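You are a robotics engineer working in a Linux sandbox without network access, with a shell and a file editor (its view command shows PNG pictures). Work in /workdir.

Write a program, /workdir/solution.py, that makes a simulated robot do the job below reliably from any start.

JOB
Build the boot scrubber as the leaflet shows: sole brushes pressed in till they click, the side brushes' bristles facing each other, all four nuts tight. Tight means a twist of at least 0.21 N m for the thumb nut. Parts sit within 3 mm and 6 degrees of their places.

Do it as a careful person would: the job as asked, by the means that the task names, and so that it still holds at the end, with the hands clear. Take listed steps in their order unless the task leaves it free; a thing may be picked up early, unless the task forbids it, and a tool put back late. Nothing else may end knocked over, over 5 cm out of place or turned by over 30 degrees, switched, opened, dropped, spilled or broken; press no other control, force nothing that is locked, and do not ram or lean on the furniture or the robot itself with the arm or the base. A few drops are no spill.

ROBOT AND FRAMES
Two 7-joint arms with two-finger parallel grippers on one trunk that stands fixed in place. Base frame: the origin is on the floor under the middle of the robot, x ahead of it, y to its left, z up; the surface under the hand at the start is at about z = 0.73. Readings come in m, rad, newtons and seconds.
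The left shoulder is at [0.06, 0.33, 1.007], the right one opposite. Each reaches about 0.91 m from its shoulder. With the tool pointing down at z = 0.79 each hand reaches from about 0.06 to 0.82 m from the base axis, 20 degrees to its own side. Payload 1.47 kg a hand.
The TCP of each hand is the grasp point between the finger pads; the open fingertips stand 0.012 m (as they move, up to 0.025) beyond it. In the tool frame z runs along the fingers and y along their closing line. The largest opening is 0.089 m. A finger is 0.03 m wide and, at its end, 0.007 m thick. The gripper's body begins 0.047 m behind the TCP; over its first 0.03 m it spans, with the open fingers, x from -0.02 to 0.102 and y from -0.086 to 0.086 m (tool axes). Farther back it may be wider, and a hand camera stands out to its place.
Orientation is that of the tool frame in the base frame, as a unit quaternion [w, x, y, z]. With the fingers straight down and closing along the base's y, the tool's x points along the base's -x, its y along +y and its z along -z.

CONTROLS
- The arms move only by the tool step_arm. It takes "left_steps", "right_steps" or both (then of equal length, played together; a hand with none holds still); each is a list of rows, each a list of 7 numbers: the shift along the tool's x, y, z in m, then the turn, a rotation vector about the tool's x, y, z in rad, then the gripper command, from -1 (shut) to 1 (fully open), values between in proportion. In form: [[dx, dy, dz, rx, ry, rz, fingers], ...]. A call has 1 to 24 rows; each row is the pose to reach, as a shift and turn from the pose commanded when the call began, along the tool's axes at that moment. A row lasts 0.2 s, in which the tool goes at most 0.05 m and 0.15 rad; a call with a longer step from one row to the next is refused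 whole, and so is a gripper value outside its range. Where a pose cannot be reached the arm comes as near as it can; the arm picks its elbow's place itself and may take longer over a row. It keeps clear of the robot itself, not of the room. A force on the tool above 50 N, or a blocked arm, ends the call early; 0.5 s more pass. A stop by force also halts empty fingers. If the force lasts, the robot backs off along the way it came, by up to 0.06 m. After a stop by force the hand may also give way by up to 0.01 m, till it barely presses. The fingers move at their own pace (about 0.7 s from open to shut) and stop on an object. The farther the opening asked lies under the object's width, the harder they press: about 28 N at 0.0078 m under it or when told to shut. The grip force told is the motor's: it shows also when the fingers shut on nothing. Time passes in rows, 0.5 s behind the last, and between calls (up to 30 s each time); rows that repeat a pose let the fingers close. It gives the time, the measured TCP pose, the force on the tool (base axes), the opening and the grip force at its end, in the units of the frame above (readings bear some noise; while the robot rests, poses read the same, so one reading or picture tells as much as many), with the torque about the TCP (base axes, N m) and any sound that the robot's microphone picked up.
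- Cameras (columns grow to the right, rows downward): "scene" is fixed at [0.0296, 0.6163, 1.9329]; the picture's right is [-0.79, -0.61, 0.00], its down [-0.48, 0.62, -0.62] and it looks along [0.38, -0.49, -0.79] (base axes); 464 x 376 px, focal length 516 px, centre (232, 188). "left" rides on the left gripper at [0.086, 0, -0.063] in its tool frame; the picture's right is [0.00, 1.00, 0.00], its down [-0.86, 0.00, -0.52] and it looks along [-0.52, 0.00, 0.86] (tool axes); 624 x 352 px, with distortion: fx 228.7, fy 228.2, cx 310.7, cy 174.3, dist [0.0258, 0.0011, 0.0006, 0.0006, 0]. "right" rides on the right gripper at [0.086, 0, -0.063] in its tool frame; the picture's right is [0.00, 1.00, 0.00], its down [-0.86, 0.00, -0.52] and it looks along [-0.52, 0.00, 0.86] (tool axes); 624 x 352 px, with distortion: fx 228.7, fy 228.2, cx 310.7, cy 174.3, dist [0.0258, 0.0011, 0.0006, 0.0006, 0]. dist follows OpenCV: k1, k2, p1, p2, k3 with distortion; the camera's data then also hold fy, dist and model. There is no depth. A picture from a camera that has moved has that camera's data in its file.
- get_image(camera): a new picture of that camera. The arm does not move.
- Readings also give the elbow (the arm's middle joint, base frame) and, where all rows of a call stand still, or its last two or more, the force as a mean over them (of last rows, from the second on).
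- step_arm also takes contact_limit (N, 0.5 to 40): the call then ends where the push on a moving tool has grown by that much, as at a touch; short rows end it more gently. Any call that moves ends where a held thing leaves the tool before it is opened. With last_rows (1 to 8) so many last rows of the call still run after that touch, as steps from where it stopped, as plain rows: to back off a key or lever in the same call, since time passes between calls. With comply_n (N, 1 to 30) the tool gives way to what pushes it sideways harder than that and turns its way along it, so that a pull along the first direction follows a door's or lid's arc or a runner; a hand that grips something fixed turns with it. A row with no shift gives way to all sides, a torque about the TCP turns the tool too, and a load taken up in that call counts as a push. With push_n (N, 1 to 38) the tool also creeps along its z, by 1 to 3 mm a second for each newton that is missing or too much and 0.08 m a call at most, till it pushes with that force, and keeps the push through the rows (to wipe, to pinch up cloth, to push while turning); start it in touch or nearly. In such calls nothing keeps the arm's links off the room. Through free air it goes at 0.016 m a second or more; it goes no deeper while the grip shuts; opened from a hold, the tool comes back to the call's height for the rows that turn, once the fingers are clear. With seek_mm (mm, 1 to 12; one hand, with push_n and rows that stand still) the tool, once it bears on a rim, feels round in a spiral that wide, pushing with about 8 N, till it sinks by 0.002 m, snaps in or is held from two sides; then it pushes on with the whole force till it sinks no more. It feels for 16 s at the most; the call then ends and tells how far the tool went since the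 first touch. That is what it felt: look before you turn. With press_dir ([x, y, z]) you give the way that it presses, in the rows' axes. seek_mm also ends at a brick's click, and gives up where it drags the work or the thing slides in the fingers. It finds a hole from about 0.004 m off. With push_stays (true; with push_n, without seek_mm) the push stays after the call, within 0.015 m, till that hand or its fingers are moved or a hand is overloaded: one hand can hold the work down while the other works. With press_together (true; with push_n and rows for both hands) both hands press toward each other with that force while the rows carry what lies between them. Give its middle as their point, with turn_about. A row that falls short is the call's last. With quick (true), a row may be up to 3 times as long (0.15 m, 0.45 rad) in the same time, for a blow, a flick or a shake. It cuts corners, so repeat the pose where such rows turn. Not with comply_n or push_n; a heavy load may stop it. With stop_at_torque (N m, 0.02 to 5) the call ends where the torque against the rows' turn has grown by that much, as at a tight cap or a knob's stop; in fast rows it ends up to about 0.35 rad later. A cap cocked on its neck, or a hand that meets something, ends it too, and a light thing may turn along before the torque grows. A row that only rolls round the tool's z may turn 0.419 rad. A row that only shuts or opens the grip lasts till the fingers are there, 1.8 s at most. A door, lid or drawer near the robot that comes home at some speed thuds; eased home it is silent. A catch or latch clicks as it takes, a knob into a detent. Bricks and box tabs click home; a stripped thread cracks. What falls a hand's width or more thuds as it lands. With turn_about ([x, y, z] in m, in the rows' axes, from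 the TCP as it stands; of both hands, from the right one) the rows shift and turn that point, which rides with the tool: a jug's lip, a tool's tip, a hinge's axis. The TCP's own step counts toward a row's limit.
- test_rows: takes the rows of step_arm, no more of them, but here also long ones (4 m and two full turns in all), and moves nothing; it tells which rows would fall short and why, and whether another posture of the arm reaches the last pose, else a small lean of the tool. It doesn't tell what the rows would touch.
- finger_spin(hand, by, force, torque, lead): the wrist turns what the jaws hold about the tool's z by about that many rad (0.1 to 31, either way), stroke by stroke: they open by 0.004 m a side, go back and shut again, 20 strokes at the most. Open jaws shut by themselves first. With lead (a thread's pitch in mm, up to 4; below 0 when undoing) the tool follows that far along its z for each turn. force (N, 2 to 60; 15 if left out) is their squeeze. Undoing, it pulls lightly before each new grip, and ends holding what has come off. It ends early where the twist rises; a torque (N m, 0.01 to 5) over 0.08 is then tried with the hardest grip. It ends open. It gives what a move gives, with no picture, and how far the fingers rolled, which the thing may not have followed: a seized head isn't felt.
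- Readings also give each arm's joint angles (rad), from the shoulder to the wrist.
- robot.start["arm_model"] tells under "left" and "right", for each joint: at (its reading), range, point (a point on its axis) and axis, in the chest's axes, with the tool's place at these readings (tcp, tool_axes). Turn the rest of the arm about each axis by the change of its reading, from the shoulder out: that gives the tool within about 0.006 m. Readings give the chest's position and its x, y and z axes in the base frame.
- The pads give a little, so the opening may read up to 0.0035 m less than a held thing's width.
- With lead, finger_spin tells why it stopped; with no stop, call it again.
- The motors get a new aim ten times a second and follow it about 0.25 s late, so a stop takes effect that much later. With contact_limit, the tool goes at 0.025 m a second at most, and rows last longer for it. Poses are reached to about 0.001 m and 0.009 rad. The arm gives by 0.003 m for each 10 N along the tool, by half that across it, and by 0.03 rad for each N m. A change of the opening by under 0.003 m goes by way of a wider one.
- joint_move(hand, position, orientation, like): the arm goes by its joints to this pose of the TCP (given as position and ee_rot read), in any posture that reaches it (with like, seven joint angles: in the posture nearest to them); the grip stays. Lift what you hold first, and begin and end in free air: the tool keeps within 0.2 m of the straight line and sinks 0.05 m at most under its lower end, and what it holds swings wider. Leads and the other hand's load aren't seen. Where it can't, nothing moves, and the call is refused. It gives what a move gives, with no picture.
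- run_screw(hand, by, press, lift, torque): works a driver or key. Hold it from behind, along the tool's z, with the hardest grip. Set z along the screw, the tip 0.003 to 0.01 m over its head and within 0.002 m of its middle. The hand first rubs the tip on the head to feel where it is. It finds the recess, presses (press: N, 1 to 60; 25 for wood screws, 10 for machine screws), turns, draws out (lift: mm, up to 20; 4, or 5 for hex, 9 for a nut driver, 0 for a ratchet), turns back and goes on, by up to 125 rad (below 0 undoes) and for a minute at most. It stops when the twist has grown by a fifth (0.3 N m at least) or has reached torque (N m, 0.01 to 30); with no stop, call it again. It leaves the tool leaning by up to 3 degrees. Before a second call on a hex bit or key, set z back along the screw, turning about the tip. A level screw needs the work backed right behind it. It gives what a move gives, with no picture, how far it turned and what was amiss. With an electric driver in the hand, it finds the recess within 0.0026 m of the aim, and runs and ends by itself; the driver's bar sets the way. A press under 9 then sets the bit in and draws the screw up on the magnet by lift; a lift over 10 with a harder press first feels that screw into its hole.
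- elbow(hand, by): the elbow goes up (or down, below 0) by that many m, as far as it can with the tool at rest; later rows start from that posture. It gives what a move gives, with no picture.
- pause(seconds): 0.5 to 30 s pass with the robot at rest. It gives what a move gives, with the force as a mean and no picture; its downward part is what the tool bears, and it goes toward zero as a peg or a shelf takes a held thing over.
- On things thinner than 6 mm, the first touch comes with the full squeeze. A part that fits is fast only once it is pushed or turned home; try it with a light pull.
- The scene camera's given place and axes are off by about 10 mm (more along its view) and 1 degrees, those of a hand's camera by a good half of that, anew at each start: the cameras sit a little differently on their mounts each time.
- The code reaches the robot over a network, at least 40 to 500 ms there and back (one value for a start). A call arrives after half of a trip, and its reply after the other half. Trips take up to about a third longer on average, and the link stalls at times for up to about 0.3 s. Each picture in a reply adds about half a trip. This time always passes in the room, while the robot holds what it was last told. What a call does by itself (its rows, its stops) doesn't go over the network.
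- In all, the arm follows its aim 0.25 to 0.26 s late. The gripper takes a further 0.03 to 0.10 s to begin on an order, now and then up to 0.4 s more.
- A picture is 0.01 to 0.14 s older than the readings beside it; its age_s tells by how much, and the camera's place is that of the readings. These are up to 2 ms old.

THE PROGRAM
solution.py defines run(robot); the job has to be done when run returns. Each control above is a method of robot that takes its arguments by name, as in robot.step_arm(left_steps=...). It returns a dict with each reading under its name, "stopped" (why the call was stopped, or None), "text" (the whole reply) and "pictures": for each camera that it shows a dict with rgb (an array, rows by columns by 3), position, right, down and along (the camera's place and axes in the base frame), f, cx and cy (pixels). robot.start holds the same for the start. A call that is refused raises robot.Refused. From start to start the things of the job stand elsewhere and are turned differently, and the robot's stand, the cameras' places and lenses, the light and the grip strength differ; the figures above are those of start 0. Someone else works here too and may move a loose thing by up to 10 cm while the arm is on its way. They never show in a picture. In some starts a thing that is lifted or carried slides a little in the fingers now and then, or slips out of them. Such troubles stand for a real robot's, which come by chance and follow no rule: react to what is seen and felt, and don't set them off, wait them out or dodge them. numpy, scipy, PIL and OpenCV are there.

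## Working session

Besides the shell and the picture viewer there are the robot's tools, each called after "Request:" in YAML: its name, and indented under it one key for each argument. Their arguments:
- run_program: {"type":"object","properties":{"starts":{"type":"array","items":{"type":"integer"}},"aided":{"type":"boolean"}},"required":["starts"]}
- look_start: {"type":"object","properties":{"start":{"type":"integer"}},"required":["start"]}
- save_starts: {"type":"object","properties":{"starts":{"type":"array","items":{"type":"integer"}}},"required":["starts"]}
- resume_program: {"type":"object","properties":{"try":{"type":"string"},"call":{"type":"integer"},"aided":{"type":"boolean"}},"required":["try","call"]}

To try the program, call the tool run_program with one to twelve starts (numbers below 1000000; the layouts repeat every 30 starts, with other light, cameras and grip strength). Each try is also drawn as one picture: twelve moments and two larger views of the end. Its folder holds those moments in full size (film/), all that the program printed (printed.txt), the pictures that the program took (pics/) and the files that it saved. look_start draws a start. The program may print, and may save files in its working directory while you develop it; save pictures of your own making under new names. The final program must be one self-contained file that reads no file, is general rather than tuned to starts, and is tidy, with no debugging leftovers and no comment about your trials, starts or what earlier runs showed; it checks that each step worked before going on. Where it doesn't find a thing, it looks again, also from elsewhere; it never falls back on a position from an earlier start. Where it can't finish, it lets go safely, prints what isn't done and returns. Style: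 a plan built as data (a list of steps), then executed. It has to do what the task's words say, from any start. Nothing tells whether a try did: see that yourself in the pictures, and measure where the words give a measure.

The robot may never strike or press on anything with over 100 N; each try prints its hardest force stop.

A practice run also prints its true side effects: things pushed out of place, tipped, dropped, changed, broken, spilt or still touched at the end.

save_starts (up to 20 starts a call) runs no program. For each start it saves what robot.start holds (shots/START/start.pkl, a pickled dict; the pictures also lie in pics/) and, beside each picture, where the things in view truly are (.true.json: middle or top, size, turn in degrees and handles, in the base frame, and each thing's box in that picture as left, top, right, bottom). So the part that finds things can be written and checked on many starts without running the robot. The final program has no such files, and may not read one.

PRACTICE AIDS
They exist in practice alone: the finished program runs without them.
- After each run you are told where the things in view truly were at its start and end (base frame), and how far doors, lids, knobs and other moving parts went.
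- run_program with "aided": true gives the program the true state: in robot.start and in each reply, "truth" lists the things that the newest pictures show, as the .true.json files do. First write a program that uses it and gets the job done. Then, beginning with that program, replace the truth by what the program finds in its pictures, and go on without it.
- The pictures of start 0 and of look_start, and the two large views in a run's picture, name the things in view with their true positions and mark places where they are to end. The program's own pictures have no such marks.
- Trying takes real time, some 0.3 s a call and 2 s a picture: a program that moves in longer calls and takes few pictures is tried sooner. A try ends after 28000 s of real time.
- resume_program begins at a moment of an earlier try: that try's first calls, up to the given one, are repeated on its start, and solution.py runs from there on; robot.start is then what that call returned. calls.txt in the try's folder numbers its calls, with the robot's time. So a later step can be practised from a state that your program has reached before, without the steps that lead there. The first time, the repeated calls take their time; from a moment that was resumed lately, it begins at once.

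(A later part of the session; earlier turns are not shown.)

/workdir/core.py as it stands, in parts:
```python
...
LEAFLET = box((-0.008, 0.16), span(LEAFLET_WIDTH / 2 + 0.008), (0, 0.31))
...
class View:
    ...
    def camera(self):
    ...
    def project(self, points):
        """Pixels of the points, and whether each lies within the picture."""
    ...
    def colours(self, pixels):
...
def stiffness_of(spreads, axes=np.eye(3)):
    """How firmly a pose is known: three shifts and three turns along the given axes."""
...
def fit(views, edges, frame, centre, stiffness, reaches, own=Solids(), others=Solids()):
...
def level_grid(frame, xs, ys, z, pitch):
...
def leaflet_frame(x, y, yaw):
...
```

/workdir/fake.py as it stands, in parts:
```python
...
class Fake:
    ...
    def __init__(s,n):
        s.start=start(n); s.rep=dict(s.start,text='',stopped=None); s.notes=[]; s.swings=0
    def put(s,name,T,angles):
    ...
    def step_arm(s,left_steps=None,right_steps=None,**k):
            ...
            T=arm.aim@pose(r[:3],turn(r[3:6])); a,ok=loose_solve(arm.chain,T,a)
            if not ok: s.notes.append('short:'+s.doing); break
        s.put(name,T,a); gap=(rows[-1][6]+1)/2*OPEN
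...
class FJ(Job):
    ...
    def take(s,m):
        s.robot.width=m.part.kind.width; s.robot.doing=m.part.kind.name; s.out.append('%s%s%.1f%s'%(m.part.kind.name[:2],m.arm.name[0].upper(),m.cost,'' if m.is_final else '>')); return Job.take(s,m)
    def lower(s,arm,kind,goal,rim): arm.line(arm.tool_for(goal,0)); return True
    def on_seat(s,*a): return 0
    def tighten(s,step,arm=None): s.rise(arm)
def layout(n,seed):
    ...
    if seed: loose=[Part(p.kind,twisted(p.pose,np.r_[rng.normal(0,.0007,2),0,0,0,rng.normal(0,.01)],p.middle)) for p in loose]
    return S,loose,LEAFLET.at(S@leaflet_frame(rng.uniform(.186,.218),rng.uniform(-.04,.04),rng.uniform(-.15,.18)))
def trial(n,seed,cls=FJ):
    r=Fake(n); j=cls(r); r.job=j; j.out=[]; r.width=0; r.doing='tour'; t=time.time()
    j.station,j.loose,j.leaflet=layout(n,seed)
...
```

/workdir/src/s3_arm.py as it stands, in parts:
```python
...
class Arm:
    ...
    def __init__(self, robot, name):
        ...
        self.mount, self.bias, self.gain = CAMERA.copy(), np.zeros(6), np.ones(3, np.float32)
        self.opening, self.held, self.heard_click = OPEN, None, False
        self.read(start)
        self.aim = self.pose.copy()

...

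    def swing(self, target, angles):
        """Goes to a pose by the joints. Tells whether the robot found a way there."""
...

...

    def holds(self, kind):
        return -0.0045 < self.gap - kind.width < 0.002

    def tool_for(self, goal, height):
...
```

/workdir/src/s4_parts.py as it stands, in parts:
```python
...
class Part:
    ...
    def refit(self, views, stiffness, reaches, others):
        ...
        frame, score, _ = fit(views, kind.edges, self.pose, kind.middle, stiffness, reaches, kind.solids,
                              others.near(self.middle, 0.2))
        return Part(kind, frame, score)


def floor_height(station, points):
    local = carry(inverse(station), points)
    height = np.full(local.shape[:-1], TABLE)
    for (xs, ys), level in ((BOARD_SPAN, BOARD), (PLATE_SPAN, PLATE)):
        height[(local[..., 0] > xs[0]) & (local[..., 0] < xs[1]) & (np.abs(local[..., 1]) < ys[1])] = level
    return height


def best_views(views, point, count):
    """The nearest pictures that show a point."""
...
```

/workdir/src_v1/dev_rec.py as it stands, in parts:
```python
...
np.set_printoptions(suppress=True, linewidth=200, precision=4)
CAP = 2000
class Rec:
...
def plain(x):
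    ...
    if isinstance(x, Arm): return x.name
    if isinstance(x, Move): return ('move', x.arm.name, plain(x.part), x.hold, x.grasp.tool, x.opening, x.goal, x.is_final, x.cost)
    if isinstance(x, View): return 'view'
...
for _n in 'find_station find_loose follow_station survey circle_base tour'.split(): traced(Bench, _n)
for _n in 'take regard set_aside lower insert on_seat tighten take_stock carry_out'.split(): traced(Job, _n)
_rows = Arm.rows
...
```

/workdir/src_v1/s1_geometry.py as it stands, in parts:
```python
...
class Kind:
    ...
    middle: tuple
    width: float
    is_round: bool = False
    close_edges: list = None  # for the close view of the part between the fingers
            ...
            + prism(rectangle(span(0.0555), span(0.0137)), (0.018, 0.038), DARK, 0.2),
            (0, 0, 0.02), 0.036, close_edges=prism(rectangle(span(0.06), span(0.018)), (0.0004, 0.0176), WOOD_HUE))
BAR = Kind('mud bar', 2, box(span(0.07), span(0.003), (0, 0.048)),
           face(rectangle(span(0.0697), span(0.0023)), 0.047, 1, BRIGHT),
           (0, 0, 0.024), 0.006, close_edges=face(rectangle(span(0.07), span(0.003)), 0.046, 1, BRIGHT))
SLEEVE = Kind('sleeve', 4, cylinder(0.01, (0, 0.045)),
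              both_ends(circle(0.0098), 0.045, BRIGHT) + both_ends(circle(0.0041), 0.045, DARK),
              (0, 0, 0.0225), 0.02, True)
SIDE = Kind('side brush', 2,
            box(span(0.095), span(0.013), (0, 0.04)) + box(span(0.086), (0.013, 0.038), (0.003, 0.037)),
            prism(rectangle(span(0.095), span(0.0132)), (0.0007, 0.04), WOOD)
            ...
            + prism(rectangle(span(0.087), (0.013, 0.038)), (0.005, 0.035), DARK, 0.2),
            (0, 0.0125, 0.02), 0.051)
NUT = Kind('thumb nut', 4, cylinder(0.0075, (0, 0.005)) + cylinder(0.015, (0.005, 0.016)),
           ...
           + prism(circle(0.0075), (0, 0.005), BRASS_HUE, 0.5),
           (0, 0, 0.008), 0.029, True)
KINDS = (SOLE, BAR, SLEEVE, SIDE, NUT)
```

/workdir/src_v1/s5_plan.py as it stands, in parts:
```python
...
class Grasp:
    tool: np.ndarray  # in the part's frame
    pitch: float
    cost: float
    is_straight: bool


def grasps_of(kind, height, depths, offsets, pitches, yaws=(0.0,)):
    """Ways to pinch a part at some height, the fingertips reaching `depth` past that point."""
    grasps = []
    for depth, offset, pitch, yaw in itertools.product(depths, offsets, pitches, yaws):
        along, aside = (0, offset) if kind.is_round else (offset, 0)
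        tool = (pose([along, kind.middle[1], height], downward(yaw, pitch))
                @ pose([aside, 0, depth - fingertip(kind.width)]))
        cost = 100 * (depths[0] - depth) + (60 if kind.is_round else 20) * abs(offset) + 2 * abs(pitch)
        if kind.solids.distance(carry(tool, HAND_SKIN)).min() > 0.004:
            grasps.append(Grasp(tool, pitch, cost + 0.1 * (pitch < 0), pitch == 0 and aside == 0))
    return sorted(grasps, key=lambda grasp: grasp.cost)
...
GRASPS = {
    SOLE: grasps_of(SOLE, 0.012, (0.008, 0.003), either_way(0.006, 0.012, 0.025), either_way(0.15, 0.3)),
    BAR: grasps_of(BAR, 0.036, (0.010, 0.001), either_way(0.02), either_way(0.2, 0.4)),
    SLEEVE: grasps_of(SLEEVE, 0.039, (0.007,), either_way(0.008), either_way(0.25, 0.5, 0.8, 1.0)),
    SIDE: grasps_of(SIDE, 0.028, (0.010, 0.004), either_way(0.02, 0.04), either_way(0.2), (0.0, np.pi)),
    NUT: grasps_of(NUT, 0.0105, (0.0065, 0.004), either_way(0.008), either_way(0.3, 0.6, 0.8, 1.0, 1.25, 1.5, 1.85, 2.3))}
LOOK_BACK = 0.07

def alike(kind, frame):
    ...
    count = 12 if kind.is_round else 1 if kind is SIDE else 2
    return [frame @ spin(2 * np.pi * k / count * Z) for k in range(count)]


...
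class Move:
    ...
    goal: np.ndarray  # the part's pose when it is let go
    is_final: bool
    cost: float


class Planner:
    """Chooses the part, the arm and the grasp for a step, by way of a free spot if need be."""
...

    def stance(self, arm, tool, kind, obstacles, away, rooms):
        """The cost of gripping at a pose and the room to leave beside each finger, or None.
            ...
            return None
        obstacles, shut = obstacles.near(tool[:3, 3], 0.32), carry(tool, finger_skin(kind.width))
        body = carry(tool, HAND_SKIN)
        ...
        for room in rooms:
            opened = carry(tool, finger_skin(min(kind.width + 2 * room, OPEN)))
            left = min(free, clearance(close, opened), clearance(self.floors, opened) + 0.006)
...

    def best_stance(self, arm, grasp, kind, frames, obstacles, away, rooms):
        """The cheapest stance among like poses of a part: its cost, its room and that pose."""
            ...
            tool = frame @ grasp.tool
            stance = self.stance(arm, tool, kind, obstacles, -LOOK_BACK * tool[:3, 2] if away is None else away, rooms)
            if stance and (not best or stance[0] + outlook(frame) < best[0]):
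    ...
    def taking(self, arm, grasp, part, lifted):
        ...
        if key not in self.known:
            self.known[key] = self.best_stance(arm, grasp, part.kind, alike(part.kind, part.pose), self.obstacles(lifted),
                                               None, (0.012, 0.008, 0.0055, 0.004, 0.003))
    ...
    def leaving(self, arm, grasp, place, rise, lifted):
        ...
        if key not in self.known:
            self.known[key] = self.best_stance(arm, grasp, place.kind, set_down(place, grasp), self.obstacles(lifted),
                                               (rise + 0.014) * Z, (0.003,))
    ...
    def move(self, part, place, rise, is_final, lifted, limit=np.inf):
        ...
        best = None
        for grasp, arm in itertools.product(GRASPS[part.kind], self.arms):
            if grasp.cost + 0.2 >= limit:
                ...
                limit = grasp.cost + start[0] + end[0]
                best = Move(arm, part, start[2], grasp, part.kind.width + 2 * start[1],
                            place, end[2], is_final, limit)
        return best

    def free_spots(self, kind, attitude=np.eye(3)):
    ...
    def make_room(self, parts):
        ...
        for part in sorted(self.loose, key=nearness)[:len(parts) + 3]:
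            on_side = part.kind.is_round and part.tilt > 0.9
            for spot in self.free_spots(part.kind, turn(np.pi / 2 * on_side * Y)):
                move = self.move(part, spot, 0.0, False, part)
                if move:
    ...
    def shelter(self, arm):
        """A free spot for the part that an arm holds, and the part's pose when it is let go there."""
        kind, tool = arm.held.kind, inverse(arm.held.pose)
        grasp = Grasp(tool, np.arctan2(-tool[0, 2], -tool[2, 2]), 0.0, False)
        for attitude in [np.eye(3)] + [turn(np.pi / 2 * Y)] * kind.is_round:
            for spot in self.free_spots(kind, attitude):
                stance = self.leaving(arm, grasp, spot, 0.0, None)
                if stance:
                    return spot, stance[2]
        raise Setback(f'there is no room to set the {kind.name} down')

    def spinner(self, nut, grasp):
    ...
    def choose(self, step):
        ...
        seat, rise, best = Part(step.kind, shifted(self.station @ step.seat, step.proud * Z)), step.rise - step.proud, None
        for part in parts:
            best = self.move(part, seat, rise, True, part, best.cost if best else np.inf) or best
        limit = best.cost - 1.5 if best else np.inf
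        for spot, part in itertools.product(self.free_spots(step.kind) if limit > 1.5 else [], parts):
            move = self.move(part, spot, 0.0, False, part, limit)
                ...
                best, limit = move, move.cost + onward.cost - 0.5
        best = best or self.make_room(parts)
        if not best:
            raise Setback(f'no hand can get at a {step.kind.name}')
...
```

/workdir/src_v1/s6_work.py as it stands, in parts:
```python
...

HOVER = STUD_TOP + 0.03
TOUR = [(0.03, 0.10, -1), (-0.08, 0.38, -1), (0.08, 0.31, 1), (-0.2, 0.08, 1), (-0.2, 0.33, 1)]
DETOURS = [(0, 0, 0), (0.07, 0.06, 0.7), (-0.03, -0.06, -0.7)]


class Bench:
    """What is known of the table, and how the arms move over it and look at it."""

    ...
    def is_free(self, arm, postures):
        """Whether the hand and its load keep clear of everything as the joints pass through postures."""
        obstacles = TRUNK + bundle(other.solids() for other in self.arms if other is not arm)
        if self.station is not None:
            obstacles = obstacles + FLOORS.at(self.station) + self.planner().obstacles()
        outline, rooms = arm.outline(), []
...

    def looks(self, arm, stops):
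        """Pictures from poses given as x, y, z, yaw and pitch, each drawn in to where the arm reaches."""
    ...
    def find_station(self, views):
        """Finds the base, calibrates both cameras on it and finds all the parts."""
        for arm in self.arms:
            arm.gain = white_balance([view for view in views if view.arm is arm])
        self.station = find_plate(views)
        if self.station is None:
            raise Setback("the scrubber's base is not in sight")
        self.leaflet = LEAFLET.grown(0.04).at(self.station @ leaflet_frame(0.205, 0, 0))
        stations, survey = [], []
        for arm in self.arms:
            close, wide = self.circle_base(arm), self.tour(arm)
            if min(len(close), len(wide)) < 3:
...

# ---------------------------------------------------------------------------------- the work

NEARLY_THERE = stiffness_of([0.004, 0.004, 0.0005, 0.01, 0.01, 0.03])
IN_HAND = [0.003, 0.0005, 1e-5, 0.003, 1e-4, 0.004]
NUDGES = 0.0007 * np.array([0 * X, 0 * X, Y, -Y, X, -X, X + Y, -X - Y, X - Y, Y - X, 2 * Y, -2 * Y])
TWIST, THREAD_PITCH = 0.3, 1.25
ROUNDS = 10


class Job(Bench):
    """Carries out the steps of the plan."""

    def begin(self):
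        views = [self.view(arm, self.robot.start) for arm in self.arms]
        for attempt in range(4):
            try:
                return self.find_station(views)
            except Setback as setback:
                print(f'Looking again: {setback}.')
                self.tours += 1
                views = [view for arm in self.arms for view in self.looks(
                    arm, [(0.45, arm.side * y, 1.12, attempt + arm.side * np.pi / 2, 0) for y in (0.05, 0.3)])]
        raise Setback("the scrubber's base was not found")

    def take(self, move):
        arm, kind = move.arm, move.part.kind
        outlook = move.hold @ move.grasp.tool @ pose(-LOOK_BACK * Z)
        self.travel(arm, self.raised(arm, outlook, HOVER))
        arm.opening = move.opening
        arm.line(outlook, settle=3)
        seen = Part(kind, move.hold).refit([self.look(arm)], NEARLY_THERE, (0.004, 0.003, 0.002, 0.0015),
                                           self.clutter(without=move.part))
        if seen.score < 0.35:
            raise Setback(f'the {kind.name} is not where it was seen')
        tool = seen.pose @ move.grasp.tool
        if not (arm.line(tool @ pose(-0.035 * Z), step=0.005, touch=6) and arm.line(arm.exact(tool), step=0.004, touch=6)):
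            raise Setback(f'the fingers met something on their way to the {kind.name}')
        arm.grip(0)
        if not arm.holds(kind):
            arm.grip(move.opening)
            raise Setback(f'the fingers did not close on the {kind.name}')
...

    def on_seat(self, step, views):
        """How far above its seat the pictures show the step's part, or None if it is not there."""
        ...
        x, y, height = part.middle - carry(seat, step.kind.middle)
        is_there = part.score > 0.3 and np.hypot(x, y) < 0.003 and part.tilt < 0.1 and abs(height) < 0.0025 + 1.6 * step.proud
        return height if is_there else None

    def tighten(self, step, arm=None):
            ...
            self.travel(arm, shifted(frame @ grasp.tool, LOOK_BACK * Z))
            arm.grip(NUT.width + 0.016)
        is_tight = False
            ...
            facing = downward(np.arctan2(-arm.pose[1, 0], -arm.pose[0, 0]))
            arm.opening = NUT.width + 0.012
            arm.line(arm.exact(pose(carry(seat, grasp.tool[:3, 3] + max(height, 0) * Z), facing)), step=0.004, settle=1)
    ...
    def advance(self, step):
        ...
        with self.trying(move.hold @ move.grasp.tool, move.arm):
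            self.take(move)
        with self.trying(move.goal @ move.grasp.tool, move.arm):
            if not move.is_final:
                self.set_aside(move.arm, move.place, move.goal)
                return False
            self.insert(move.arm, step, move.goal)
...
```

```bash
cd /workdir; python - <<'E'
def sub(p,pairs):
    s=open(p).read()
    for a,b in pairs:
        assert s.count(a)==1,(p,a,s.count(a))
        s=s.replace(a,b)
    open(p,'w').write(s)
sub('src/s3_arm.py',[
("""        self.opening, self.held, self.heard_click = OPEN, None, False
""","""        self.opening, self.heard_click = OPEN, False
        self.held, self.move = None, None  # the part in the tool's frame, and the move that took it
"""),
("""    def swing(self, target, angles):""",'''    def follow(self, targets, touch):
        """Passes through a list of poses, unless it meets something with that force."""
        for first in range(0, len(targets), 24):
            stretch = targets[first:first + 24]
            stopped = self.rows(stretch, contact_limit=touch)
            self.aim = self.pose.copy() if stopped else stretch[-1]
            if stopped:
                raise Setback(f'the {self.name} hand met something on its way')
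            if length(self.pose[:3, 3] - self.aim[:3, 3]) > 0.006 or length(turn_of(inverse(self.pose) @ self.aim)) > 0.06:
                raise Setback(f'the {self.name} hand fell short on its way')

    def sink(self, depth):
        """Goes gently down till it touches, by `depth` at most."""
        count = int(np.ceil(max(depth, 0.001) / 0.03))
        for _ in range(count):
            if not self.line(shifted(self.aim, -depth / count * Z), step=0.00125, touch=3):
                return

    def swing(self, target, angles):'''),
("""    def holds(self, kind):
        return -0.0045 < self.gap - kind.width < 0.002
""","""    def holds(self):
        return -0.0045 < self.gap - self.move.grasp.width < 0.002

    def height_over(self, goal):
        return (self.pose @ self.held.pose)[2, 3] - goal[2, 3]
"""),
])
sub('src/s4_parts.py',[
("""                              others.near(self.middle, 0.2))
        return Part(kind, frame, score)
""","""                              others.near(self.middle, 0.2))
        return Part(kind, frame, score * (0.75 + 0.25 * bristles_shown(frame, views)) if kind is SIDE else score)


def bristles_shown(frame, views):
    \"\"\"How well the pictures show black where a side brush in this pose has its bristles.\"\"\"
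    points, shares = carry(frame, np.linspace([-0.07, 0.03, 0.02], [0.07, 0.03, 0.02], 15)), []
    for view in views:
        pixels, seen = view.project(points)
        seen &= ~(view.blockers + SIDE_BLOCK.at(frame)).hide(view.camera[:3, 3], points)
        shares.extend(is_black(view.colours(pixels[None]))[0][seen])
    return ramp(np.mean(shares), 0, 0.4) if shares else 0.5
"""),
])
sub('src/s1_geometry.py',[
("""SIDE = Kind('side brush', 2,
            box(span(0.095), span(0.013), (0, 0.04)) + box(""","""SIDE_BLOCK = box(span(0.095), span(0.013), (0, 0.04))
SIDE = Kind('side brush', 2, SIDE_BLOCK + box("""),
])
sub('src/s5_plan.py',[
("""    tool: np.ndarray  # in the part's frame
    pitch: float
""","""    tool: np.ndarray  # in the part's frame
    width: float
    pitch: float
"""),
('''def grasps_of(kind, height, depths, offsets, pitches, yaws=(0.0,)):
    """Ways to pinch a part at some height, the fingertips reaching `depth` past that point."""
    grasps = []
    for depth, offset, pitch, yaw in itertools.product(depths, offsets, pitches, yaws):
        along, aside = (0, offset) if kind.is_round else (offset, 0)
        tool = (pose([along, kind.middle[1], height], downward(yaw, pitch))
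                @ pose([aside, 0, depth - fingertip(kind.width)]))
''','''def grasps_of(kind, width, height, depths, offsets, pitches, yaws=(0.0,), rolls=(0.0,)):
    """Ways to pinch a part at some height over its middle, the fingertips reaching `depth` past that point."""
    grasps = []
    for depth, offset, pitch, yaw, roll in itertools.product(depths, offsets, pitches, yaws, rolls):
        along, aside = (0, offset) if kind.is_round else (offset, 0)
        tool = (pose(kind.middle, turn(roll * X)) @ pose([along, 0, height], downward(yaw, pitch))
                @ pose([aside, 0, depth - fingertip(width)]))
'''),
("Grasp(tool, pitch, cost + 0.1","Grasp(tool, width, pitch, cost + 0.1"),
("""    SOLE: grasps_of(SOLE, 0.012, (0.008, 0.003), either_way(0.006, 0.012, 0.025), either_way(0.15, 0.3)),
    BAR: grasps_of(BAR, 0.036, (0.010, 0.001), either_way(0.02), either_way(0.2, 0.4)),
    SLEEVE: grasps_of(SLEEVE, 0.039, (0.007,), either_way(0.008), either_way(0.25, 0.5, 0.8, 1.0)),
    SIDE: grasps_of(SIDE, 0.028, (0.010, 0.004), either_way(0.02, 0.04), either_way(0.2), (0.0, np.pi)),
    NUT: grasps_of(NUT, 0.0105, (0.0065, 0.004), either_way(0.008), either_way(0.3, 0.6, 0.8, 1.0, 1.25, 1.5, 1.85, 2.3))}
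""","""    SOLE: grasps_of(SOLE, 0.036, -0.008, (0.008, 0.003), either_way(0.006, 0.012, 0.025), either_way(0.15, 0.3)),
    BAR: grasps_of(BAR, 0.006, 0.012, (0.010, 0.001), either_way(0.02), either_way(0.2, 0.4)),
    SLEEVE: grasps_of(SLEEVE, 0.02, 0.0165, (0.007, 0.003), either_way(0.008), either_way(0.25, 0.5, 0.8, 1.0, 1.5)),
    SIDE: grasps_of(SIDE, 0.051, 0.008, (0.010, 0.004), either_way(0.02, 0.04), either_way(0.2), (0.0, np.pi)),
    NUT: grasps_of(NUT, 0.029, 0.0025, (0.0065, 0.004), either_way(0.008),
                   either_way(0.3, 0.6, 0.8, 1.0, 1.25, 1.5, 1.85, 2.3))}
# For the long parts when they have toppled over.
SIDEWAYS = {
    SOLE: grasps_of(SOLE, 0.04, 0.008, (0.008,), either_way(0.04), (0.0,), (0.0, np.pi), [np.pi / 2]),
    BAR: grasps_of(BAR, 0.048, 0.0, (0.0017,), either_way(0.04, 0.052), (0.0,), (0.0, np.pi), [np.pi / 2]),
    SIDE: grasps_of(SIDE, 0.04, -0.004, (0.008,), either_way(0.04), (0.0,), (0.0, np.pi), span(np.pi / 2))}
"""),
("""    return [frame @ spin(2 * np.pi * k / count * Z) for k in range(count)]
""","""    frames = [frame @ spin(2 * np.pi * k / count * Z) for k in range(count)]
    if kind is SLEEVE and abs(frame[2, 2]) < 0.7:
        frames += [each @ pose(2 * kind.middle, turn(np.pi * Y)) for each in frames]
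    return frames


def attitude_of(part):
    \"\"\"The way a part is set down when it is only to be moved: upright, or on its side as it lies.\"\"\"
    if part.tilt < 0.9:
        return np.eye(3)
    return turn(np.pi / 2 * (Y if part.kind.is_round else X * np.sign(part.pose[2, 1])))


def grasps_for(part):
    return SIDEWAYS[part.kind] if part.tilt >= 0.9 and not part.kind.is_round else GRASPS[part.kind]
"""),
("""    is_final: bool
    cost: float

""","""    is_final: bool
    cost: float
    onward: object = None  # the other arm's move, if that takes the part over in the air

"""),
("def stance(self, arm, tool, kind, obstacles, away, rooms):","def stance(self, arm, tool, width, obstacles, away, rooms):"),
("carry(tool, finger_skin(kind.width))","carry(tool, finger_skin(width))"),
("finger_skin(min(kind.width + 2 * room, OPEN))","finger_skin(min(width + 2 * room, OPEN))"),
("def best_stance(self, arm, grasp, kind, frames,","def best_stance(self, arm, grasp, frames,"),
("stance = self.stance(arm, tool, kind, obstacles, -LOOK_BACK * tool[:3, 2] if away is None else away, rooms)",
 "shift = -LOOK_BACK * tool[:3, 2] if away is None else away\n            stance = self.stance(arm, tool, grasp.width, obstacles, shift, rooms)"),
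("self.best_stance(arm, grasp, part.kind, alike","self.best_stance(arm, grasp, alike"),
("self.best_stance(arm, grasp, place.kind, set_down","self.best_stance(arm, grasp, set_down"),
("itertools.product(GRASPS[part.kind], self.arms):","itertools.product(grasps_for(part), self.arms):"),
("""                best = Move(arm, part, start[2], grasp, part.kind.width + 2 * start[1],
                            place, end[2], is_final, limit)
        return best
""",'''                best = Move(arm, part, start[2], grasp, grasp.width + 2 * start[1], place, end[2], is_final, limit)
        return best

    def meeting(self, giver, first, taker, second):
        """A pose in the air at which one arm can take a part from the other, or None."""
        reaching = carry(second.tool, np.r_[HAND_SKIN, finger_skin(second.width + 0.024)])
        if clearance((HAND + fingers(first.width + 0.01)).at(first.tool), reaching) < 0.016:
            return None
        down, across = unit(first.tool[:3, 2] + second.tool[:3, 2]), unit(first.tool[:3, 2] - second.tool[:3, 2])
        level = np.c_[giver.side * X, -giver.side * Y, -Z] @ np.array([np.cross(across, down), across, down])
        for y, x, yaw in itertools.product(either_way(0.1), (0.5, 0.42, 0.58), either_way(0.4, 0.8)):
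            frame = pose([x, y, STUD_TOP + 0.09], turn(yaw * Z) @ level) @ pose(-first.tool[:3, 3])
            if all(self.stance(arm, frame @ grasp.tool, grasp.width, self.obstacles().grown(0.015),
                               -LOOK_BACK * (frame @ grasp.tool)[:3, 2], (0.012,))
                   for arm, grasp in ((giver, first), (taker, second))):
                return frame
        return None

    def relay(self, part, seat, rise):
        """A way to right a toppled part, by handing it from one arm to the other; or None."""
        pairs = itertools.product(SIDEWAYS.get(part.kind, []), GRASPS[part.kind], itertools.permutations(self.arms))
        for first, second, (giver, taker) in sorted(pairs, key=lambda pair: pair[0].cost + pair[1].cost):
            start = self.taking(giver, first, part, part)
            end = start and self.leaving(taker, second, seat, rise, part)
            frame = self.meeting(giver, first, taker, second) if end else None
            if frame is not None:
                place = Part(part.kind, frame)
                onward = Move(taker, place, frame, second, second.width + 0.024, seat, end[2], True, 0.0)
                return Move(giver, part, start[2], first, first.width + 2 * start[1], place, frame, False, 0.0, onward)
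        return None
'''),
("""            on_side = part.kind.is_round and part.tilt > 0.9
            for spot in self.free_spots(part.kind, turn(np.pi / 2 * on_side * Y)):
""","""            for spot in self.free_spots(part.kind, attitude_of(part)):
"""),
("""        kind, tool = arm.held.kind, inverse(arm.held.pose)
        grasp = Grasp(tool, np.arctan2(-tool[0, 2], -tool[2, 2]), 0.0, False)
        for attitude in [np.eye(3)] + [turn(np.pi / 2 * Y)] * kind.is_round:
            for spot in self.free_spots(kind, attitude):
                stance = self.leaving(arm, grasp, spot, 0.0, None)
                if stance:
                    return spot, stance[2]
        raise Setback(f'there is no room to set the {kind.name} down')
""","""        source = arm.move.part
        for spot in self.free_spots(source.kind) + self.free_spots(source.kind, attitude_of(source)):
            stance = self.leaving(arm, arm.move.grasp, spot, 0.0, None)
            if stance:
                return spot, stance[2]
        return source, arm.move.hold
"""),
("""        best = best or self.make_room(parts)
""","""        for part in parts:
            best = best or self.relay(part, seat, rise)
        best = best or self.make_room(parts)
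"""),
])
s=open('src/s6_work.py').read()
a=s.index("# ---------------------------------------------------------------------------------- the work")
b=s.index("    def on_seat(")
s=s[:a]+'''# ---------------------------------------------------------------------------------- the work

NEARLY_THERE = stiffness_of([0.004, 0.004, 0.0005, 0.01, 0.01, 0.03])
IN_HAND = [0.003, 0.0004, 0.004, 0.003, 0.02, 0.004]
SLACK = 0.008  # how far a part may have slid in the fingers unseen
NUDGES = [0.0007 * np.array([x, y, 0]) for x, y in sorted(
    itertools.product(range(-2, 3), repeat=2), key=lambda nudge: np.hypot(*nudge))][:13]
TWIST, THREAD_PITCH = 0.3, 1.25
ROUNDS = 16


class Job(Bench):
    """Carries out the steps of the plan."""

    def begin(self):
        views = [self.view(arm, self.robot.start) for arm in self.arms]
        for attempt in range(4):
            try:
                return self.find_station(views)
            except Setback as setback:
                print(f'Looking again: {setback}.')
                self.tours += 1
                views = [view for arm in self.arms for view in self.looks(
                    arm, [(0.45, arm.side * y, 1.12, attempt + arm.side * np.pi / 2, 0) for y in (0.05, 0.3)])]
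        raise Setback("the scrubber's base was not found")

    def grab(self, move, tool):
        """Goes along the fingers to a pose and shuts them on the part; else it draws back."""
        arm, name, outlook = move.arm, move.part.kind.name, move.arm.aim
        arm.move = move
        if not (arm.line(tool @ pose(-0.035 * Z), step=0.005, touch=6) and arm.line(arm.exact(tool), step=0.004, touch=6)):
            arm.line(outlook, step=0.01)
            raise Setback(f'the fingers met something on their way to the {name}')
        arm.grip(0)
        if not arm.holds():
            arm.grip(move.opening)
            arm.line(outlook, step=0.01)
            raise Setback(f'the fingers did not close on the {name}')
        lag = (inverse(arm.pose) @ tool)[:3, 3] * [1, 0, 1]
        arm.held = Part(move.part.kind, pose(lag) @ inverse(move.grasp.tool))

    def take(self, move):
        arm, kind = move.arm, move.part.kind
        outlook = move.hold @ move.grasp.tool @ pose(-LOOK_BACK * Z)
        self.travel(arm, self.raised(arm, outlook, HOVER))
        arm.opening = move.opening
        arm.line(outlook, settle=3)
        seen = Part(kind, move.hold).refit([self.look(arm)], NEARLY_THERE, (0.004, 0.003, 0.002, 0.0015),
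                                           self.clutter(without=move.part))
        if seen.score < 0.35:
            raise Setback(f'the {kind.name} is not where it was seen')
        self.grab(move, seen.pose @ move.grasp.tool)
        self.loose.remove(move.part)

    def hand_over(self, giver, move):
        """Passes the part to the other arm, whose move this is."""
        self.bring(giver, move.hold, 0.0)
        tool, taker = giver.pose @ giver.held.pose @ move.grasp.tool, move.arm
        taker.grip(move.opening)
        self.swing(taker, tool @ pose(-LOOK_BACK * Z))
        self.grab(move, tool)
        self.let_go(giver)
        giver.line(giver.aim @ pose(-LOOK_BACK * Z), step=0.01)
        self.park(giver)

    def regard(self, arm):
        """Takes a picture to see whether the part has slid in the fingers, and returns it."""
        view, kind = self.look(arm), arm.held.kind
        frame, score, _ = max((fit([view], kind.close_edges, view.tool @ shifted(arm.held.pose, slide * Z), kind.middle,
                                   stiffness_of(IN_HAND, view.tool[:3, :3]), (0.003, 0.002, 0.0015, 0.001), kind.solids)
                               for slide in either_way(0.005)), key=lambda result: result[1])
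        if score < 0.25:
            raise Setback(f'the {kind.name} sits askew in the fingers')
        shift = carry(inverse(view.tool) @ frame, kind.middle) - arm.held.middle
        has_slid = abs(shift[2]) > 0.0035 and kind is not BAR
        arm.held = Part(kind, shifted(arm.held.pose, has_slid * shift * [1, 0, 1]), score)
        return view

    def bring(self, arm, goal, height):
        """Carries the held part to some height over a goal."""
        self.ferry(arm, arm.tool_for(goal, height))
        arm.line(arm.tool_for(goal, height), step=0.004, settle=1, touch=3)
        if not arm.holds():
            raise Setback(f'the {arm.held.kind.name} is no longer in the fingers')

    def let_go(self, arm):
        arm.grip(arm.move.grasp.width + 0.0065)
        arm.held = None

    def set_aside(self, arm, place, goal):
        self.bring(arm, goal, HEADROOM)
        arm.sink(HEADROOM + SLACK)
        self.let_go(arm)
        self.loose.append(Part(place.kind, place.pose))
        self.rise(arm)

    def seek_in(self, arm, goal):
        """Lowers a part, the robot feeling round for the way wherever it catches. Tells whether it went in."""
        kind = arm.held.kind
        for reach in (3, 3, 5):
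            arm.sink(arm.height_over(goal) + SLACK)
            if kind is SLEEVE and arm.height_over(goal) < SLACK:
                return True
            arm.press(20 if kind is SOLE else 6, seek=reach)
            if kind is SOLE and not arm.heard_click and arm.height_over(goal) < 0.006:
                arm.press(28)
            if arm.heard_click if kind is SOLE else arm.height_over(goal) < 0.0035:
                return True
            arm.line(shifted(arm.aim, 0.003 * Z), step=0.003)
        return False

    def nudge_in(self, arm, goal):
        """Lowers a part, trying a little to one side or another wherever it catches. Tells whether it went in."""
        for nudge in NUDGES[:1] + NUDGES + NUDGES[:9]:
            arm.line(arm.exact(arm.tool_for(shifted(goal, nudge), arm.height_over(goal))), step=0.001, touch=3)
            arm.sink(arm.height_over(goal) + SLACK)
            if arm.height_over(goal) < SLACK:
                return True
            arm.line(shifted(arm.aim, 0.003 * Z), step=0.003)
        return False

    def insert(self, arm, step, goal):
        goal, above = inverse(self.station) @ goal, step.rise - step.proud + HEADROOM
        self.bring(arm, self.station @ goal, above)
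        for _ in range(2):
            self.follow_station([self.regard(arm)])
            arm.line(arm.tool_for(self.station @ goal, above), step=0.002, touch=3)
            arm.line(arm.exact(arm.tool_for(self.station @ goal, above - 0.005)), step=0.0015, touch=3)
            if (self.nudge_in if step.kind in (BAR, SIDE) else self.seek_in)(arm, self.station @ goal):
                return self.let_go(arm)
            arm.line(shifted(arm.aim, (above - arm.height_over(self.station @ goal)) * Z), step=0.004, settle=1)
        raise Setback(f'the {step.kind.name} does not go in')

'''+s[b:]
open('src/s6_work.py','w').write(s)
sub('src/s6_work.py',[
("""HOVER = STUD_TOP + 0.03
""","""HOVER = STUD_TOP + 0.03
HEADROOM = 0.012
"""),
("""class Bench:
""",'''def bend(start, goal, via, swivel, timing, count):
    """Poses along two straight legs; the tool turns during the share `timing` of the way."""
    corners = np.array([start[:2, 3], via, goal[:2, 3]])
    knots = np.cumsum(np.r_[0, length(np.diff(corners, axis=0)) + 0.001])
    shares = np.linspace(0, 1, count)
    turns, rest = ramp(shares, *timing)[:, None], turn_of(inverse(start) @ spin(-swivel * Z) @ goal)
    frames = np.tile(np.eye(4), (count, 1, 1))
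    frames[:, :2, 3] = np.transpose([np.interp(shares * knots[-1], knots, corner) for corner in corners.T])
    frames[:, :3, :3] = (Rotation.from_rotvec(turns * swivel * Z).as_matrix() @ start[:3, :3]
                         @ Rotation.from_rotvec(turns * rest).as_matrix())
    return frames


class Terrain:
    """A height map of the table, on which everything stands a little wider than it is."""

    PITCH = 0.003

    def __init__(self, station, solids):
        self.station, self.grid = station, level_grid(np.eye(4), (0, 1.2), span(0.9), 0, self.PITCH)
        self.floor, points = floor_height(station, self.grid), solids.skin(self.PITCH)
        heights = self.floor.copy()
        np.maximum.at(heights, self.cells(points), points[:, 2])
        self.heights = ndimage.maximum_filter(heights, 5)

    def cells(self, points):
        index = np.rint((points[..., :2] - self.grid[0, 0, :2]) / self.PITCH).astype(int)
        return tuple(np.moveaxis(np.clip(index, 0, np.array(self.floor.shape) - 1), -1, 0))

    def skim(self, frames, outline):
        """The poses at the heights at which an outline just clears everything."""
        points = outline @ frames[:, :3, :3].swapaxes(1, 2) + frames[:, None, :3, 3]
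        frames[:, 2, 3] += HEADROOM + (self.heights[self.cells(points)] - points[..., 2]).max(1)
        return frames

    def hazard(self, track):
        """How badly a part would fare if it fell on this track: from a height, near the edge, onto others."""
        cells = self.cells(track)
        near_edge = ramp(carry(inverse(self.station), track)[:, 0], -0.02, -0.22)
        on_others = self.heights[cells] > self.floor[cells] + 0.012
        harm = (track[:, 2] - self.floor[cells]) * (1 + 3 * near_edge + 2 * on_others)
        return length(np.diff(track, axis=0)) @ (harm[1:] + harm[:-1])


class Bench:
'''),
("bundle(other.solids() for other in self.arms if other is not arm)\n        if self.station is not None:\n            obstacles = obstacles + FLOORS",
 "bundle(other.solids() + other.load() for other in self.arms if other is not arm)\n        if self.station is not None:\n            obstacles = obstacles + FLOORS"),
("""    def looks(self, arm, stops):""",'''    def low_ways(self, arm, goal):
        """Lists of poses that skim over the table to above a goal, the least hazardous first."""
        start, outline = arm.aim, arm.outline()
        postures = [arm.chain.solve(frame) for frame in (start, goal)]
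        if any(angles is None for angles in postures):
            return
        rough = (postures[1] - postures[0])[[0, 6]] @ np.sign(arm.chain.forward(postures[0])[2][[0, 6], 2])
        swivel = rough + np.angle(complex(*goal[:2, 1]) / complex(*start[:2, 1]) * np.exp(-1j * rough))
        terrain = Terrain(self.station, FITTINGS.at(self.station) + self.leaflet + self.clutter())
        vias = level_grid(self.station, (-0.2, 0.15), span(0.42), 0, 0.04)[..., :2].reshape(-1, 2)
        legs = length(vias - start[:2, 3]) + length(vias - goal[:2, 3])

        def hazard(way):
            frames = terrain.skim(bend(start, goal, way[0], swivel, way[2], 32), outline[::2])
            return terrain.hazard(np.r_[[start], frames, [goal]][:, :3] @ np.r_[arm.held.middle, 1])

        ways = [(via, leg, timing) for via, leg in zip(vias, legs) if leg < legs.min() + 0.3
                for timing in ((0, 0.5), (0.1, 0.9), (0.5, 1))]
        for via, leg, timing in sorted(ways, key=hazard)[:120]:
            count = 4 + int(max(leg / 0.008, (abs(swivel) + angle(start[:3, 2], goal[:3, 2])) / np.ptp(timing) / 0.07))
            frames = terrain.skim(bend(start, goal, via, swivel, timing, count), outline)
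            frames[:, 2, 3] = ndimage.minimum_filter1d(ndimage.maximum_filter1d(frames[:, 2, 3], 7), 5)
            frames[-1, 2, 3] = max(frames[-1, 2, 3], goal[2, 3])
            yield frames

    def can_follow(self, arm, frames):
        obstacles = TRUNK + WALLS.at(self.station) + bundle(other.solids() for other in self.arms if other is not arm)
        roll = arm.angles[6]
        for frame in frames[::3]:
            angles = arm.chain.solve(frame, 0.1)
            if angles is None or abs(angles[6] - roll) > 1.5 or clearance(obstacles, carry(frame, HAND_SKIN)) < 0.004:
                return False
            roll = angles[6]
        return True

    def ferry(self, arm, goal):
        """Carries a part to above a goal, low over the table so that it cannot fall far."""
        for frames in self.low_ways(arm, goal):
            if self.can_follow(arm, frames):
                return arm.follow([between(first, second, share) for first, second in itertools.pairwise([arm.aim, *frames])
                                   for count in [1 + int(length(second[:3, 3] - first[:3, 3]) / 0.04)]
                                   for share in np.arange(1, count + 1) / count], touch=8)
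        self.rise(arm)
        self.travel(arm, self.raised(arm, goal, HOVER))

    def looks(self, arm, stops):'''),
("is_there = part.score > 0.3 and np.hypot(x, y) < 0.003 and part.tilt < 0.1 and abs(height) < 0.0025 + 1.6 * step.proud\n        return height if is_there else None",
 "is_there = np.hypot(x, y) < 0.003 and part.tilt < 0.1 and abs(height) < 0.0025 + 1.6 * step.proud\n        return height if is_there and part.score > (0.28 if step.kind is NUT else 0.42) else None"),
("arm.grip(NUT.width + 0.016)","arm.grip(grasp.width + 0.016)"),
("arm.opening = NUT.width + 0.012","arm.opening = grasp.width + 0.012"),
("""            self.take(move)
        with""","""            self.take(move)
        if move.onward:
            self.hand_over(move.arm, move.onward)
            move = move.onward
        with"""),
("""        for arm in self.arms:
            if arm.held and not arm.holds(arm.held.kind):
                arm.held = None
            self.rise(arm)
            if arm.held:
                self.set_aside(arm, *self.planner().shelter(arm))
""","""        for arm in self.arms:
            if not (arm.held and arm.holds()):
                arm.held = None
                self.rise(arm)
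        for arm in self.arms:
            if arm.held:
                self.park(next(other for other in self.arms if other is not arm))
                self.set_aside(arm, *self.planner().shelter(arm))
"""),
])
sub('src/s1_geometry.py',[
("    width: float\n",""),
("(0, 0, 0.02), 0.036, close","(0, 0, 0.02), close"),("(0, 0, 0.024), 0.006, close","(0, 0, 0.024), close"),
("(0, 0, 0.0225), 0.02, True","(0, 0, 0.0225), True"),("(0, 0.0125, 0.02), 0.051)","(0, 0.0125, 0.02))"),("(0, 0, 0.008), 0.029, True","(0, 0, 0.008), True")])
sub('src/dev_rec.py',[("take regard set_aside lower insert","take hand_over bring regard set_aside seek_in nudge_in insert"),
 ("x.goal, x.is_final, x.cost)","x.goal, x.is_final, x.cost, plain(x.onward))"),("CAP = 2000","CAP = 3200")])
sub('fake.py',[("s.robot.width=m.part.kind.width;","s.robot.width=m.grasp.width;"),
("    def lower(s,arm,kind,goal,rim): arm.line(arm.tool_for(goal,0)); return True\n","""    def seek_in(s,arm,goal): arm.line(arm.tool_for(goal,0)); return True
    nudge_in=seek_in
    def hand_over(s,g,m): s.robot.width=m.grasp.width; s.out.append('HAND'); return Job.hand_over(s,g,m)
    def ferry(s,arm,goal):
        k=s.robot.swings; s.robot.track=[]; Job.ferry(s,arm,goal); s.tracks.append([carry(T,arm.held.middle) for T in s.robot.track])
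        if s.robot.swings>k: s.out.append('HIGH')
"""),
("            if not ok: s.notes","            s.track.append(T)\n            if not ok: s.notes"),
("s.notes=[];","s.notes=[]; s.track=[];"),("j.out=[];","j.out=[]; j.tracks=[];"),
])
E
grep -n "width" src/s6_work.py src/s4_parts.py | head; cat t_plan.py | head -30; export OMP_NUM_THREADS=1 OPENBLAS_NUM_THREADS=1; (python fake.py 0 1 &  sleep 1; python fake.py 5 8; wait)
```

```text
src/s6_work.py:351:        arm.grip(arm.move.grasp.width + 0.0065)
src/s6_work.py:414:            arm.grip(grasp.width + 0.016)
src/s6_work.py:423:            arm.opening = grasp.width + 0.012
src/s4_parts.py:45:def strip(half_length, half_width):
src/s4_parts.py:46:    return box(span(half_length), span(half_width), span(1))
from off import *
from truth import truth,base,start
import sys
def parts_of(s):
    out=[]
    for k in KINDS:
        for t in truth(s):
            if t['name']==NAME[k.name]:
                R=turn(Z*np.radians(t['yaw']-(90 if k is SIDE or (k is BAR and t['size'][1]>.1) else 0)))
                if k.is_round: R=np.eye(3)
                if t['tilt'] and k is NUT: R=turn(-np.radians(t['tilt'])*Y)
                out.append(Part(k,pose(t['centre'],R)@pose(-k.middle)))
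    return out
LF={0:(.194,.04,-.06),1:(.202,.024,-.12),2:(.21,0,-.06),3:(.202,.04,-.12),4:(.186,-.04,-.06),5:(.218,.04,-.03),6:(.218,.04,-.12),7:(.202,.016,.15),8:(.21,.016,.15),9:(.218,.016,.18),10:(.218,0,.18),11:(.202,.024,-.09)}
if __name__=='__main__':
  for s in map(int,sys.argv[1:]):
    class R: start=start(s)
    arms=[Arm(R,n) for n in ('left','right')]; S=pose(base(s)); loose=parts_of(s); fitted=Solids(); out=[]; t=time.time()
    for step in PLAN:
        for _ in range(4):
            P=Planner(arms,S,(FITTINGS+STUD_SOLIDS+WALLS+LEAFLET.at(leaflet_frame(*LF.get(s,(.2,0.02,0))))+fitted).at(S),loose,[])
            try: m=P.choose(step); src=m.part
            except Setback as e: out.append('FAIL('+step.text+')'); break
            loose.remove(src); out.append('%s%s%.1f'%(step.kind.name[:2] if _==0 else '>',m.arm.name[0].upper(),m.cost))
            if m.is_final: fitted=fitted+step.kind.solids.at(step.seat); break
            loose.append(m.place)
    print(s,len(parts_of(s)),base(s)[:2],' '.join(out).replace(' >','>'),'%.0fs'%(time.time()-t),flush=True)
0/0 soL0.6 soL0.6 soL0.1 muR0.2 muR0.6 slL0.5 slL0.5 slL1.2 slL0.5 siR0.2 siR0.5 thL0.0 thR0.1 thR0.0 thR0.0  sw43 32s
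5/0 soL0.6 soL0.6 soL0.5 muR0.2 muR0.2 slL0.5 slL0.5 slR0.6 slL0.5 siR0.2 thL0.1>thR0.3>thL0.0>thL1.4>LOOP  sw44 33s
1/0 soL0.6 soL0.6 soL0.1 muR0.2 muR0.4 slL0.5 slL0.6 slL0.6 slL0.5 siR0.2 siR0.2 thL0.0 thR0.2 thR0.1 thL1.2>FAIL(the left arm has no free way)  sw42 28s
8/0 soR0.6 soL0.6 soR0.2 muR0.2 muR0.2 slR0.5 slL0.5 slR0.5 slR0.5 siR0.2 siR0.6 thR0.0 thR0.0 thR0.0 thR0.6>HIGH thR0.0 {'short:thumb nut'} sw46 35s
```

```bash
cd /workdir; cat > t5.py <<'E'
from fake import *
import core
for n in (5,1,8):
    print(n,base(n),[(p.kind.name[:4],(p.middle-base(n)).round(3).tolist(),round(np.degrees(np.arctan2(*p.pose[1::-1,0]))),round(p.tilt,1)) for p in parts_of(n) if p.kind in(SIDE,NUT)])
n=5; r=Fake(n); j=FJ(r); j.station,j.loose,j.leaflet=layout(n,0); j.done=PLAN[:10]
j.loose=[p for p in j.loose if p.kind in(SIDE,NUT)]
P=j.planner()
for part in [p for p in j.loose if p.kind is SIDE]:
    print(part.middle,[ (a.name,round(g.cost,1)) for a in j.arms for g in GRASPS[SIDE] if P.taking(a,g,part,part)][:12])
    for a in j.arms[1:]:
        for g in GRASPS[SIDE][:40]:
            T=part.pose@g.tool; print('   ',round(g.cost,1),g.pitch,T[:3,3].round(3),'%.3f'%a.chain.stretch(T),'%.3f'%a.chain.stretch(T@pose(-.07*Z)),'%.4f'%clearance(P.obstacles(part),carry(T,HAND_SKIN)),'%.4f'%clearance(P.obstacles(part),carry(T,finger_skin(.057))))if g.cost<1.3 and part.middle[0]>.7 else 0
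E
python t5.py
```

```text
5 [ 0.465 -0.105  0.   ] [('side', [0.035, -0.291, 0.762], 100, 0.0), ('side', [0.212, -0.271, 0.757], 173, 0.0), ('thum', [-0.228, -0.073, 0.74], 0, 0.4), ('thum', [-0.108, -0.154, 0.75], 0, 0.0), ('thum', [-0.161, -0.27, 0.75], 0, 0.0), ('thum', [-0.173, -0.132, 0.75], 0, 0.0)]
1 [0.515 0.045 0.   ] [('side', [0.033, -0.28, 0.762], -90, 0.0), ('side', [0.187, -0.323, 0.758], -17, 0.0), ('thum', [-0.139, -0.343, 0.75], 0, 0.0), ('thum', [-0.23, -0.386, 0.738], 0, 0.0), ('thum', [-0.111, -0.405, 0.75], 0, 0.0), ('thum', [-0.195, -0.197, 0.75], 0, 0.0)]
8 [ 0.565 -0.155  0.   ] [('side', [0.033, -0.28, 0.762], -90, 0.0), ('side', [0.171, -0.313, 0.759], -141, 0.0), ('thum', [-0.178, 0.053, 0.75], 0, 0.0), ('thum', [-0.231, -0.37, 0.744], 0, 1.6), ('thum', [-0.094, -0.192, 0.75], 0, 0.0), ('thum', [-0.149, -0.404, 0.75], 0, 0.0)]
[ 0.5   -0.396  0.762] [('right', 0.0), ('right', 0.0), ('right', 0.4), ('right', 0.4), ('right', 0.4), ('right', 0.4), ('right', 0.4), ('right', 0.4), ('right', 0.5), ('right', 0.5), ('right', 0.6), ('right', 0.6)]
[ 0.677 -0.376  0.757] []
```

```bash
cd /workdir; python - <<'E'
s=open('fake.py').read()
s=s.replace("    return S,loose,LEAFLET.at(S@leaflet_frame(rng.uniform(.186,.218),rng.uniform(-.04,.04),rng.uniform(-.15,.18)))",
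"""    t=[t for t in truth(n) if 'leaflet' in t['name']][0]; yaw=np.radians(t['yaw']+90)
    return S,loose,LEAFLET.at(leaflet_frame(*(t['centre'][:2]-.092*np.array([np.cos(yaw),np.sin(yaw)])+rng.normal(0,.003*bool(seed),2)),yaw))""")
open('fake.py','w').write(s)
from truth import *
print([(n,[t['name'] for t in truth(n) if 'boot' in t['name'] or 'leaf' in t['name']]) for n in range(3)]); print([t for t in truth(5) if 'boot' in t['name'] or 'leaf' in t['name']])
print([len([t for t in truth(n) if 'leaf' in t['name']]) for n in range(30)])
E
```

```text
[(0, ['boot scrubber base']), (1, ['boot scrubber base']), (2, ['boot scrubber base'])]
[{'name': 'boot scrubber base', 'centre': [0.465, -0.105, 0.796], 'size': [0.24, 0.27, 0.109], 'yaw': -90.0, 'tilt': 0, 'foot_top_z': [0.742, 0.851], 'box': [169, 117, 301, 252]}]
[0, 0, 0, 0, 0, 0, 0, 0, 0, 0, 0, 0, 0, 0, 0, 0, 0, 0, 0, 0, 0, 0, 0, 0, 0, 0, 0, 0, 0, 0]
```

```bash
cd /workdir; python - <<'E'
s=open('fake.py').read()
a=s.index("    t=[t for t in truth(n) if 'leaflet'"); b=s.index("def trial")
s=s[:a]+"""    from t_plan import LF
    K={13:(.769,.035,-84),14:(.756,-.006,-97),15:(.819,.015,-89),16:(.861,-.022,-90),19:(.821,-.105,-103),21:(.745,.044,-85),23:(.78,-.005,-90),25:(.92,.044,-92),28:(.82,-.072,-100)}
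    if n in LF: return S,loose,LEAFLET.at(S@leaflet_frame(*LF[n]))
    if n in K:
        yaw=np.radians(K[n][2]+90); return S,loose,LEAFLET.at(leaflet_frame(*(K[n][:2]-.092*np.array([np.cos(yaw),np.sin(yaw)])),yaw))
    while True:
        L=LEAFLET.at(S@leaflet_frame(rng.uniform(.186,.218),rng.uniform(-.07,.07),rng.uniform(-.15,.18)))
        if min(clearance(L,carry(p.pose,p.kind.skin)) for p in loose)>.02: return S,loose,L
"""+s[b:]
open('fake.py','w').write(s)
E
cat > t5.py <<'E'
from fake import *
import traceback
class J(FJ):
    def swing(s,arm,target):
        try: FJ.swing(s,arm,target)
        except Setback:
            print('NOWAY',arm.name,arm.aim[:3,3],arm.aim[:3,2],arm.aim[:3,0],arm.angles,'->',target[:3,3],target[:3,2],arm.chain.solve(target),s.robot.notes,[f.name for f in traceback.extract_stack()[-5:]]); raise
    def ferry(s,arm,goal):
        st=arm.aim; k=len(s.robot.notes); FJ.ferry(s,arm,goal)
        if s.out[-1]=='HIGH' or len(s.robot.notes)>k: print('HIGH',arm.name,st[:3,3],st[:3,2],arm.chain.solve(st),goal[:3,3],goal[:3,2],arm.chain.solve(goal),s.robot.notes)
for n in sys.argv[1:]: print(trial(int(n),0,J).summary)
E
export OMP_NUM_THREADS=1 OPENBLAS_NUM_THREADS=1; (python t5.py 1 5 &  sleep 1; python t5.py 8; wait)
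```

```text
HIGH right [ 0.3164 -0.525   0.752 ] [ 1.  0. -0.] [-1.5271  0.795   0.      2.6495  1.6129  1.584   2.8388] [ 0.3821 -0.031   0.7796] [ 0.  0. -1.] [ 0.7482  0.2371  0.      2.3605  0.0002  0.5439 -1.8697] ['short:thumb nut', 'short:thumb nut', 'short:thumb nut', 'short:thumb nut', 'short:thumb nut', 'short:thumb nut']
8/0 soR0.6 soL0.6 soR0.2 muR0.2 muR0.2 slR0.5 slL0.5 slR0.5 slR0.5 siR0.2 siR0.6 thR0.0 thR0.0 thR0.0 thR0.6>HIGH thR0.0 {'short:thumb nut'} sw46 41s
NOWAY left [0.3  0.36 1.22] [ 0.  0. -1.] [-0. -1.  0.] [-0.1242 -0.6238  0.      1.8413  0.      1.9241 -1.695 ] -> [ 0.2739 -0.3315  0.9051] [ 0.  0. -1.] [1.2579 0.9466 0.     0.8005 0.0001 1.3942 1.258 ] [] ['advance', 'take', 'take', 'travel', 'swing']
1/0 soL0.6 soL0.6 soL0.1 muR0.2 muR0.4 slL0.5 slL0.6 slL0.6 slL0.5 siR0.2 siR0.2 thL0.0 thR0.2 thR0.1 thL1.2>FAIL(the left arm has no free way)  sw42 31s
5/0 soL0.6 soL0.6 soL0.5 muR0.2 muR0.2 slL0.5 slL0.5 slR0.6 slL0.5 siR0.2 siR0.2 thL0.1 thL0.0 thR0.3 thL1.2>thL0.0  sw48 34s
```

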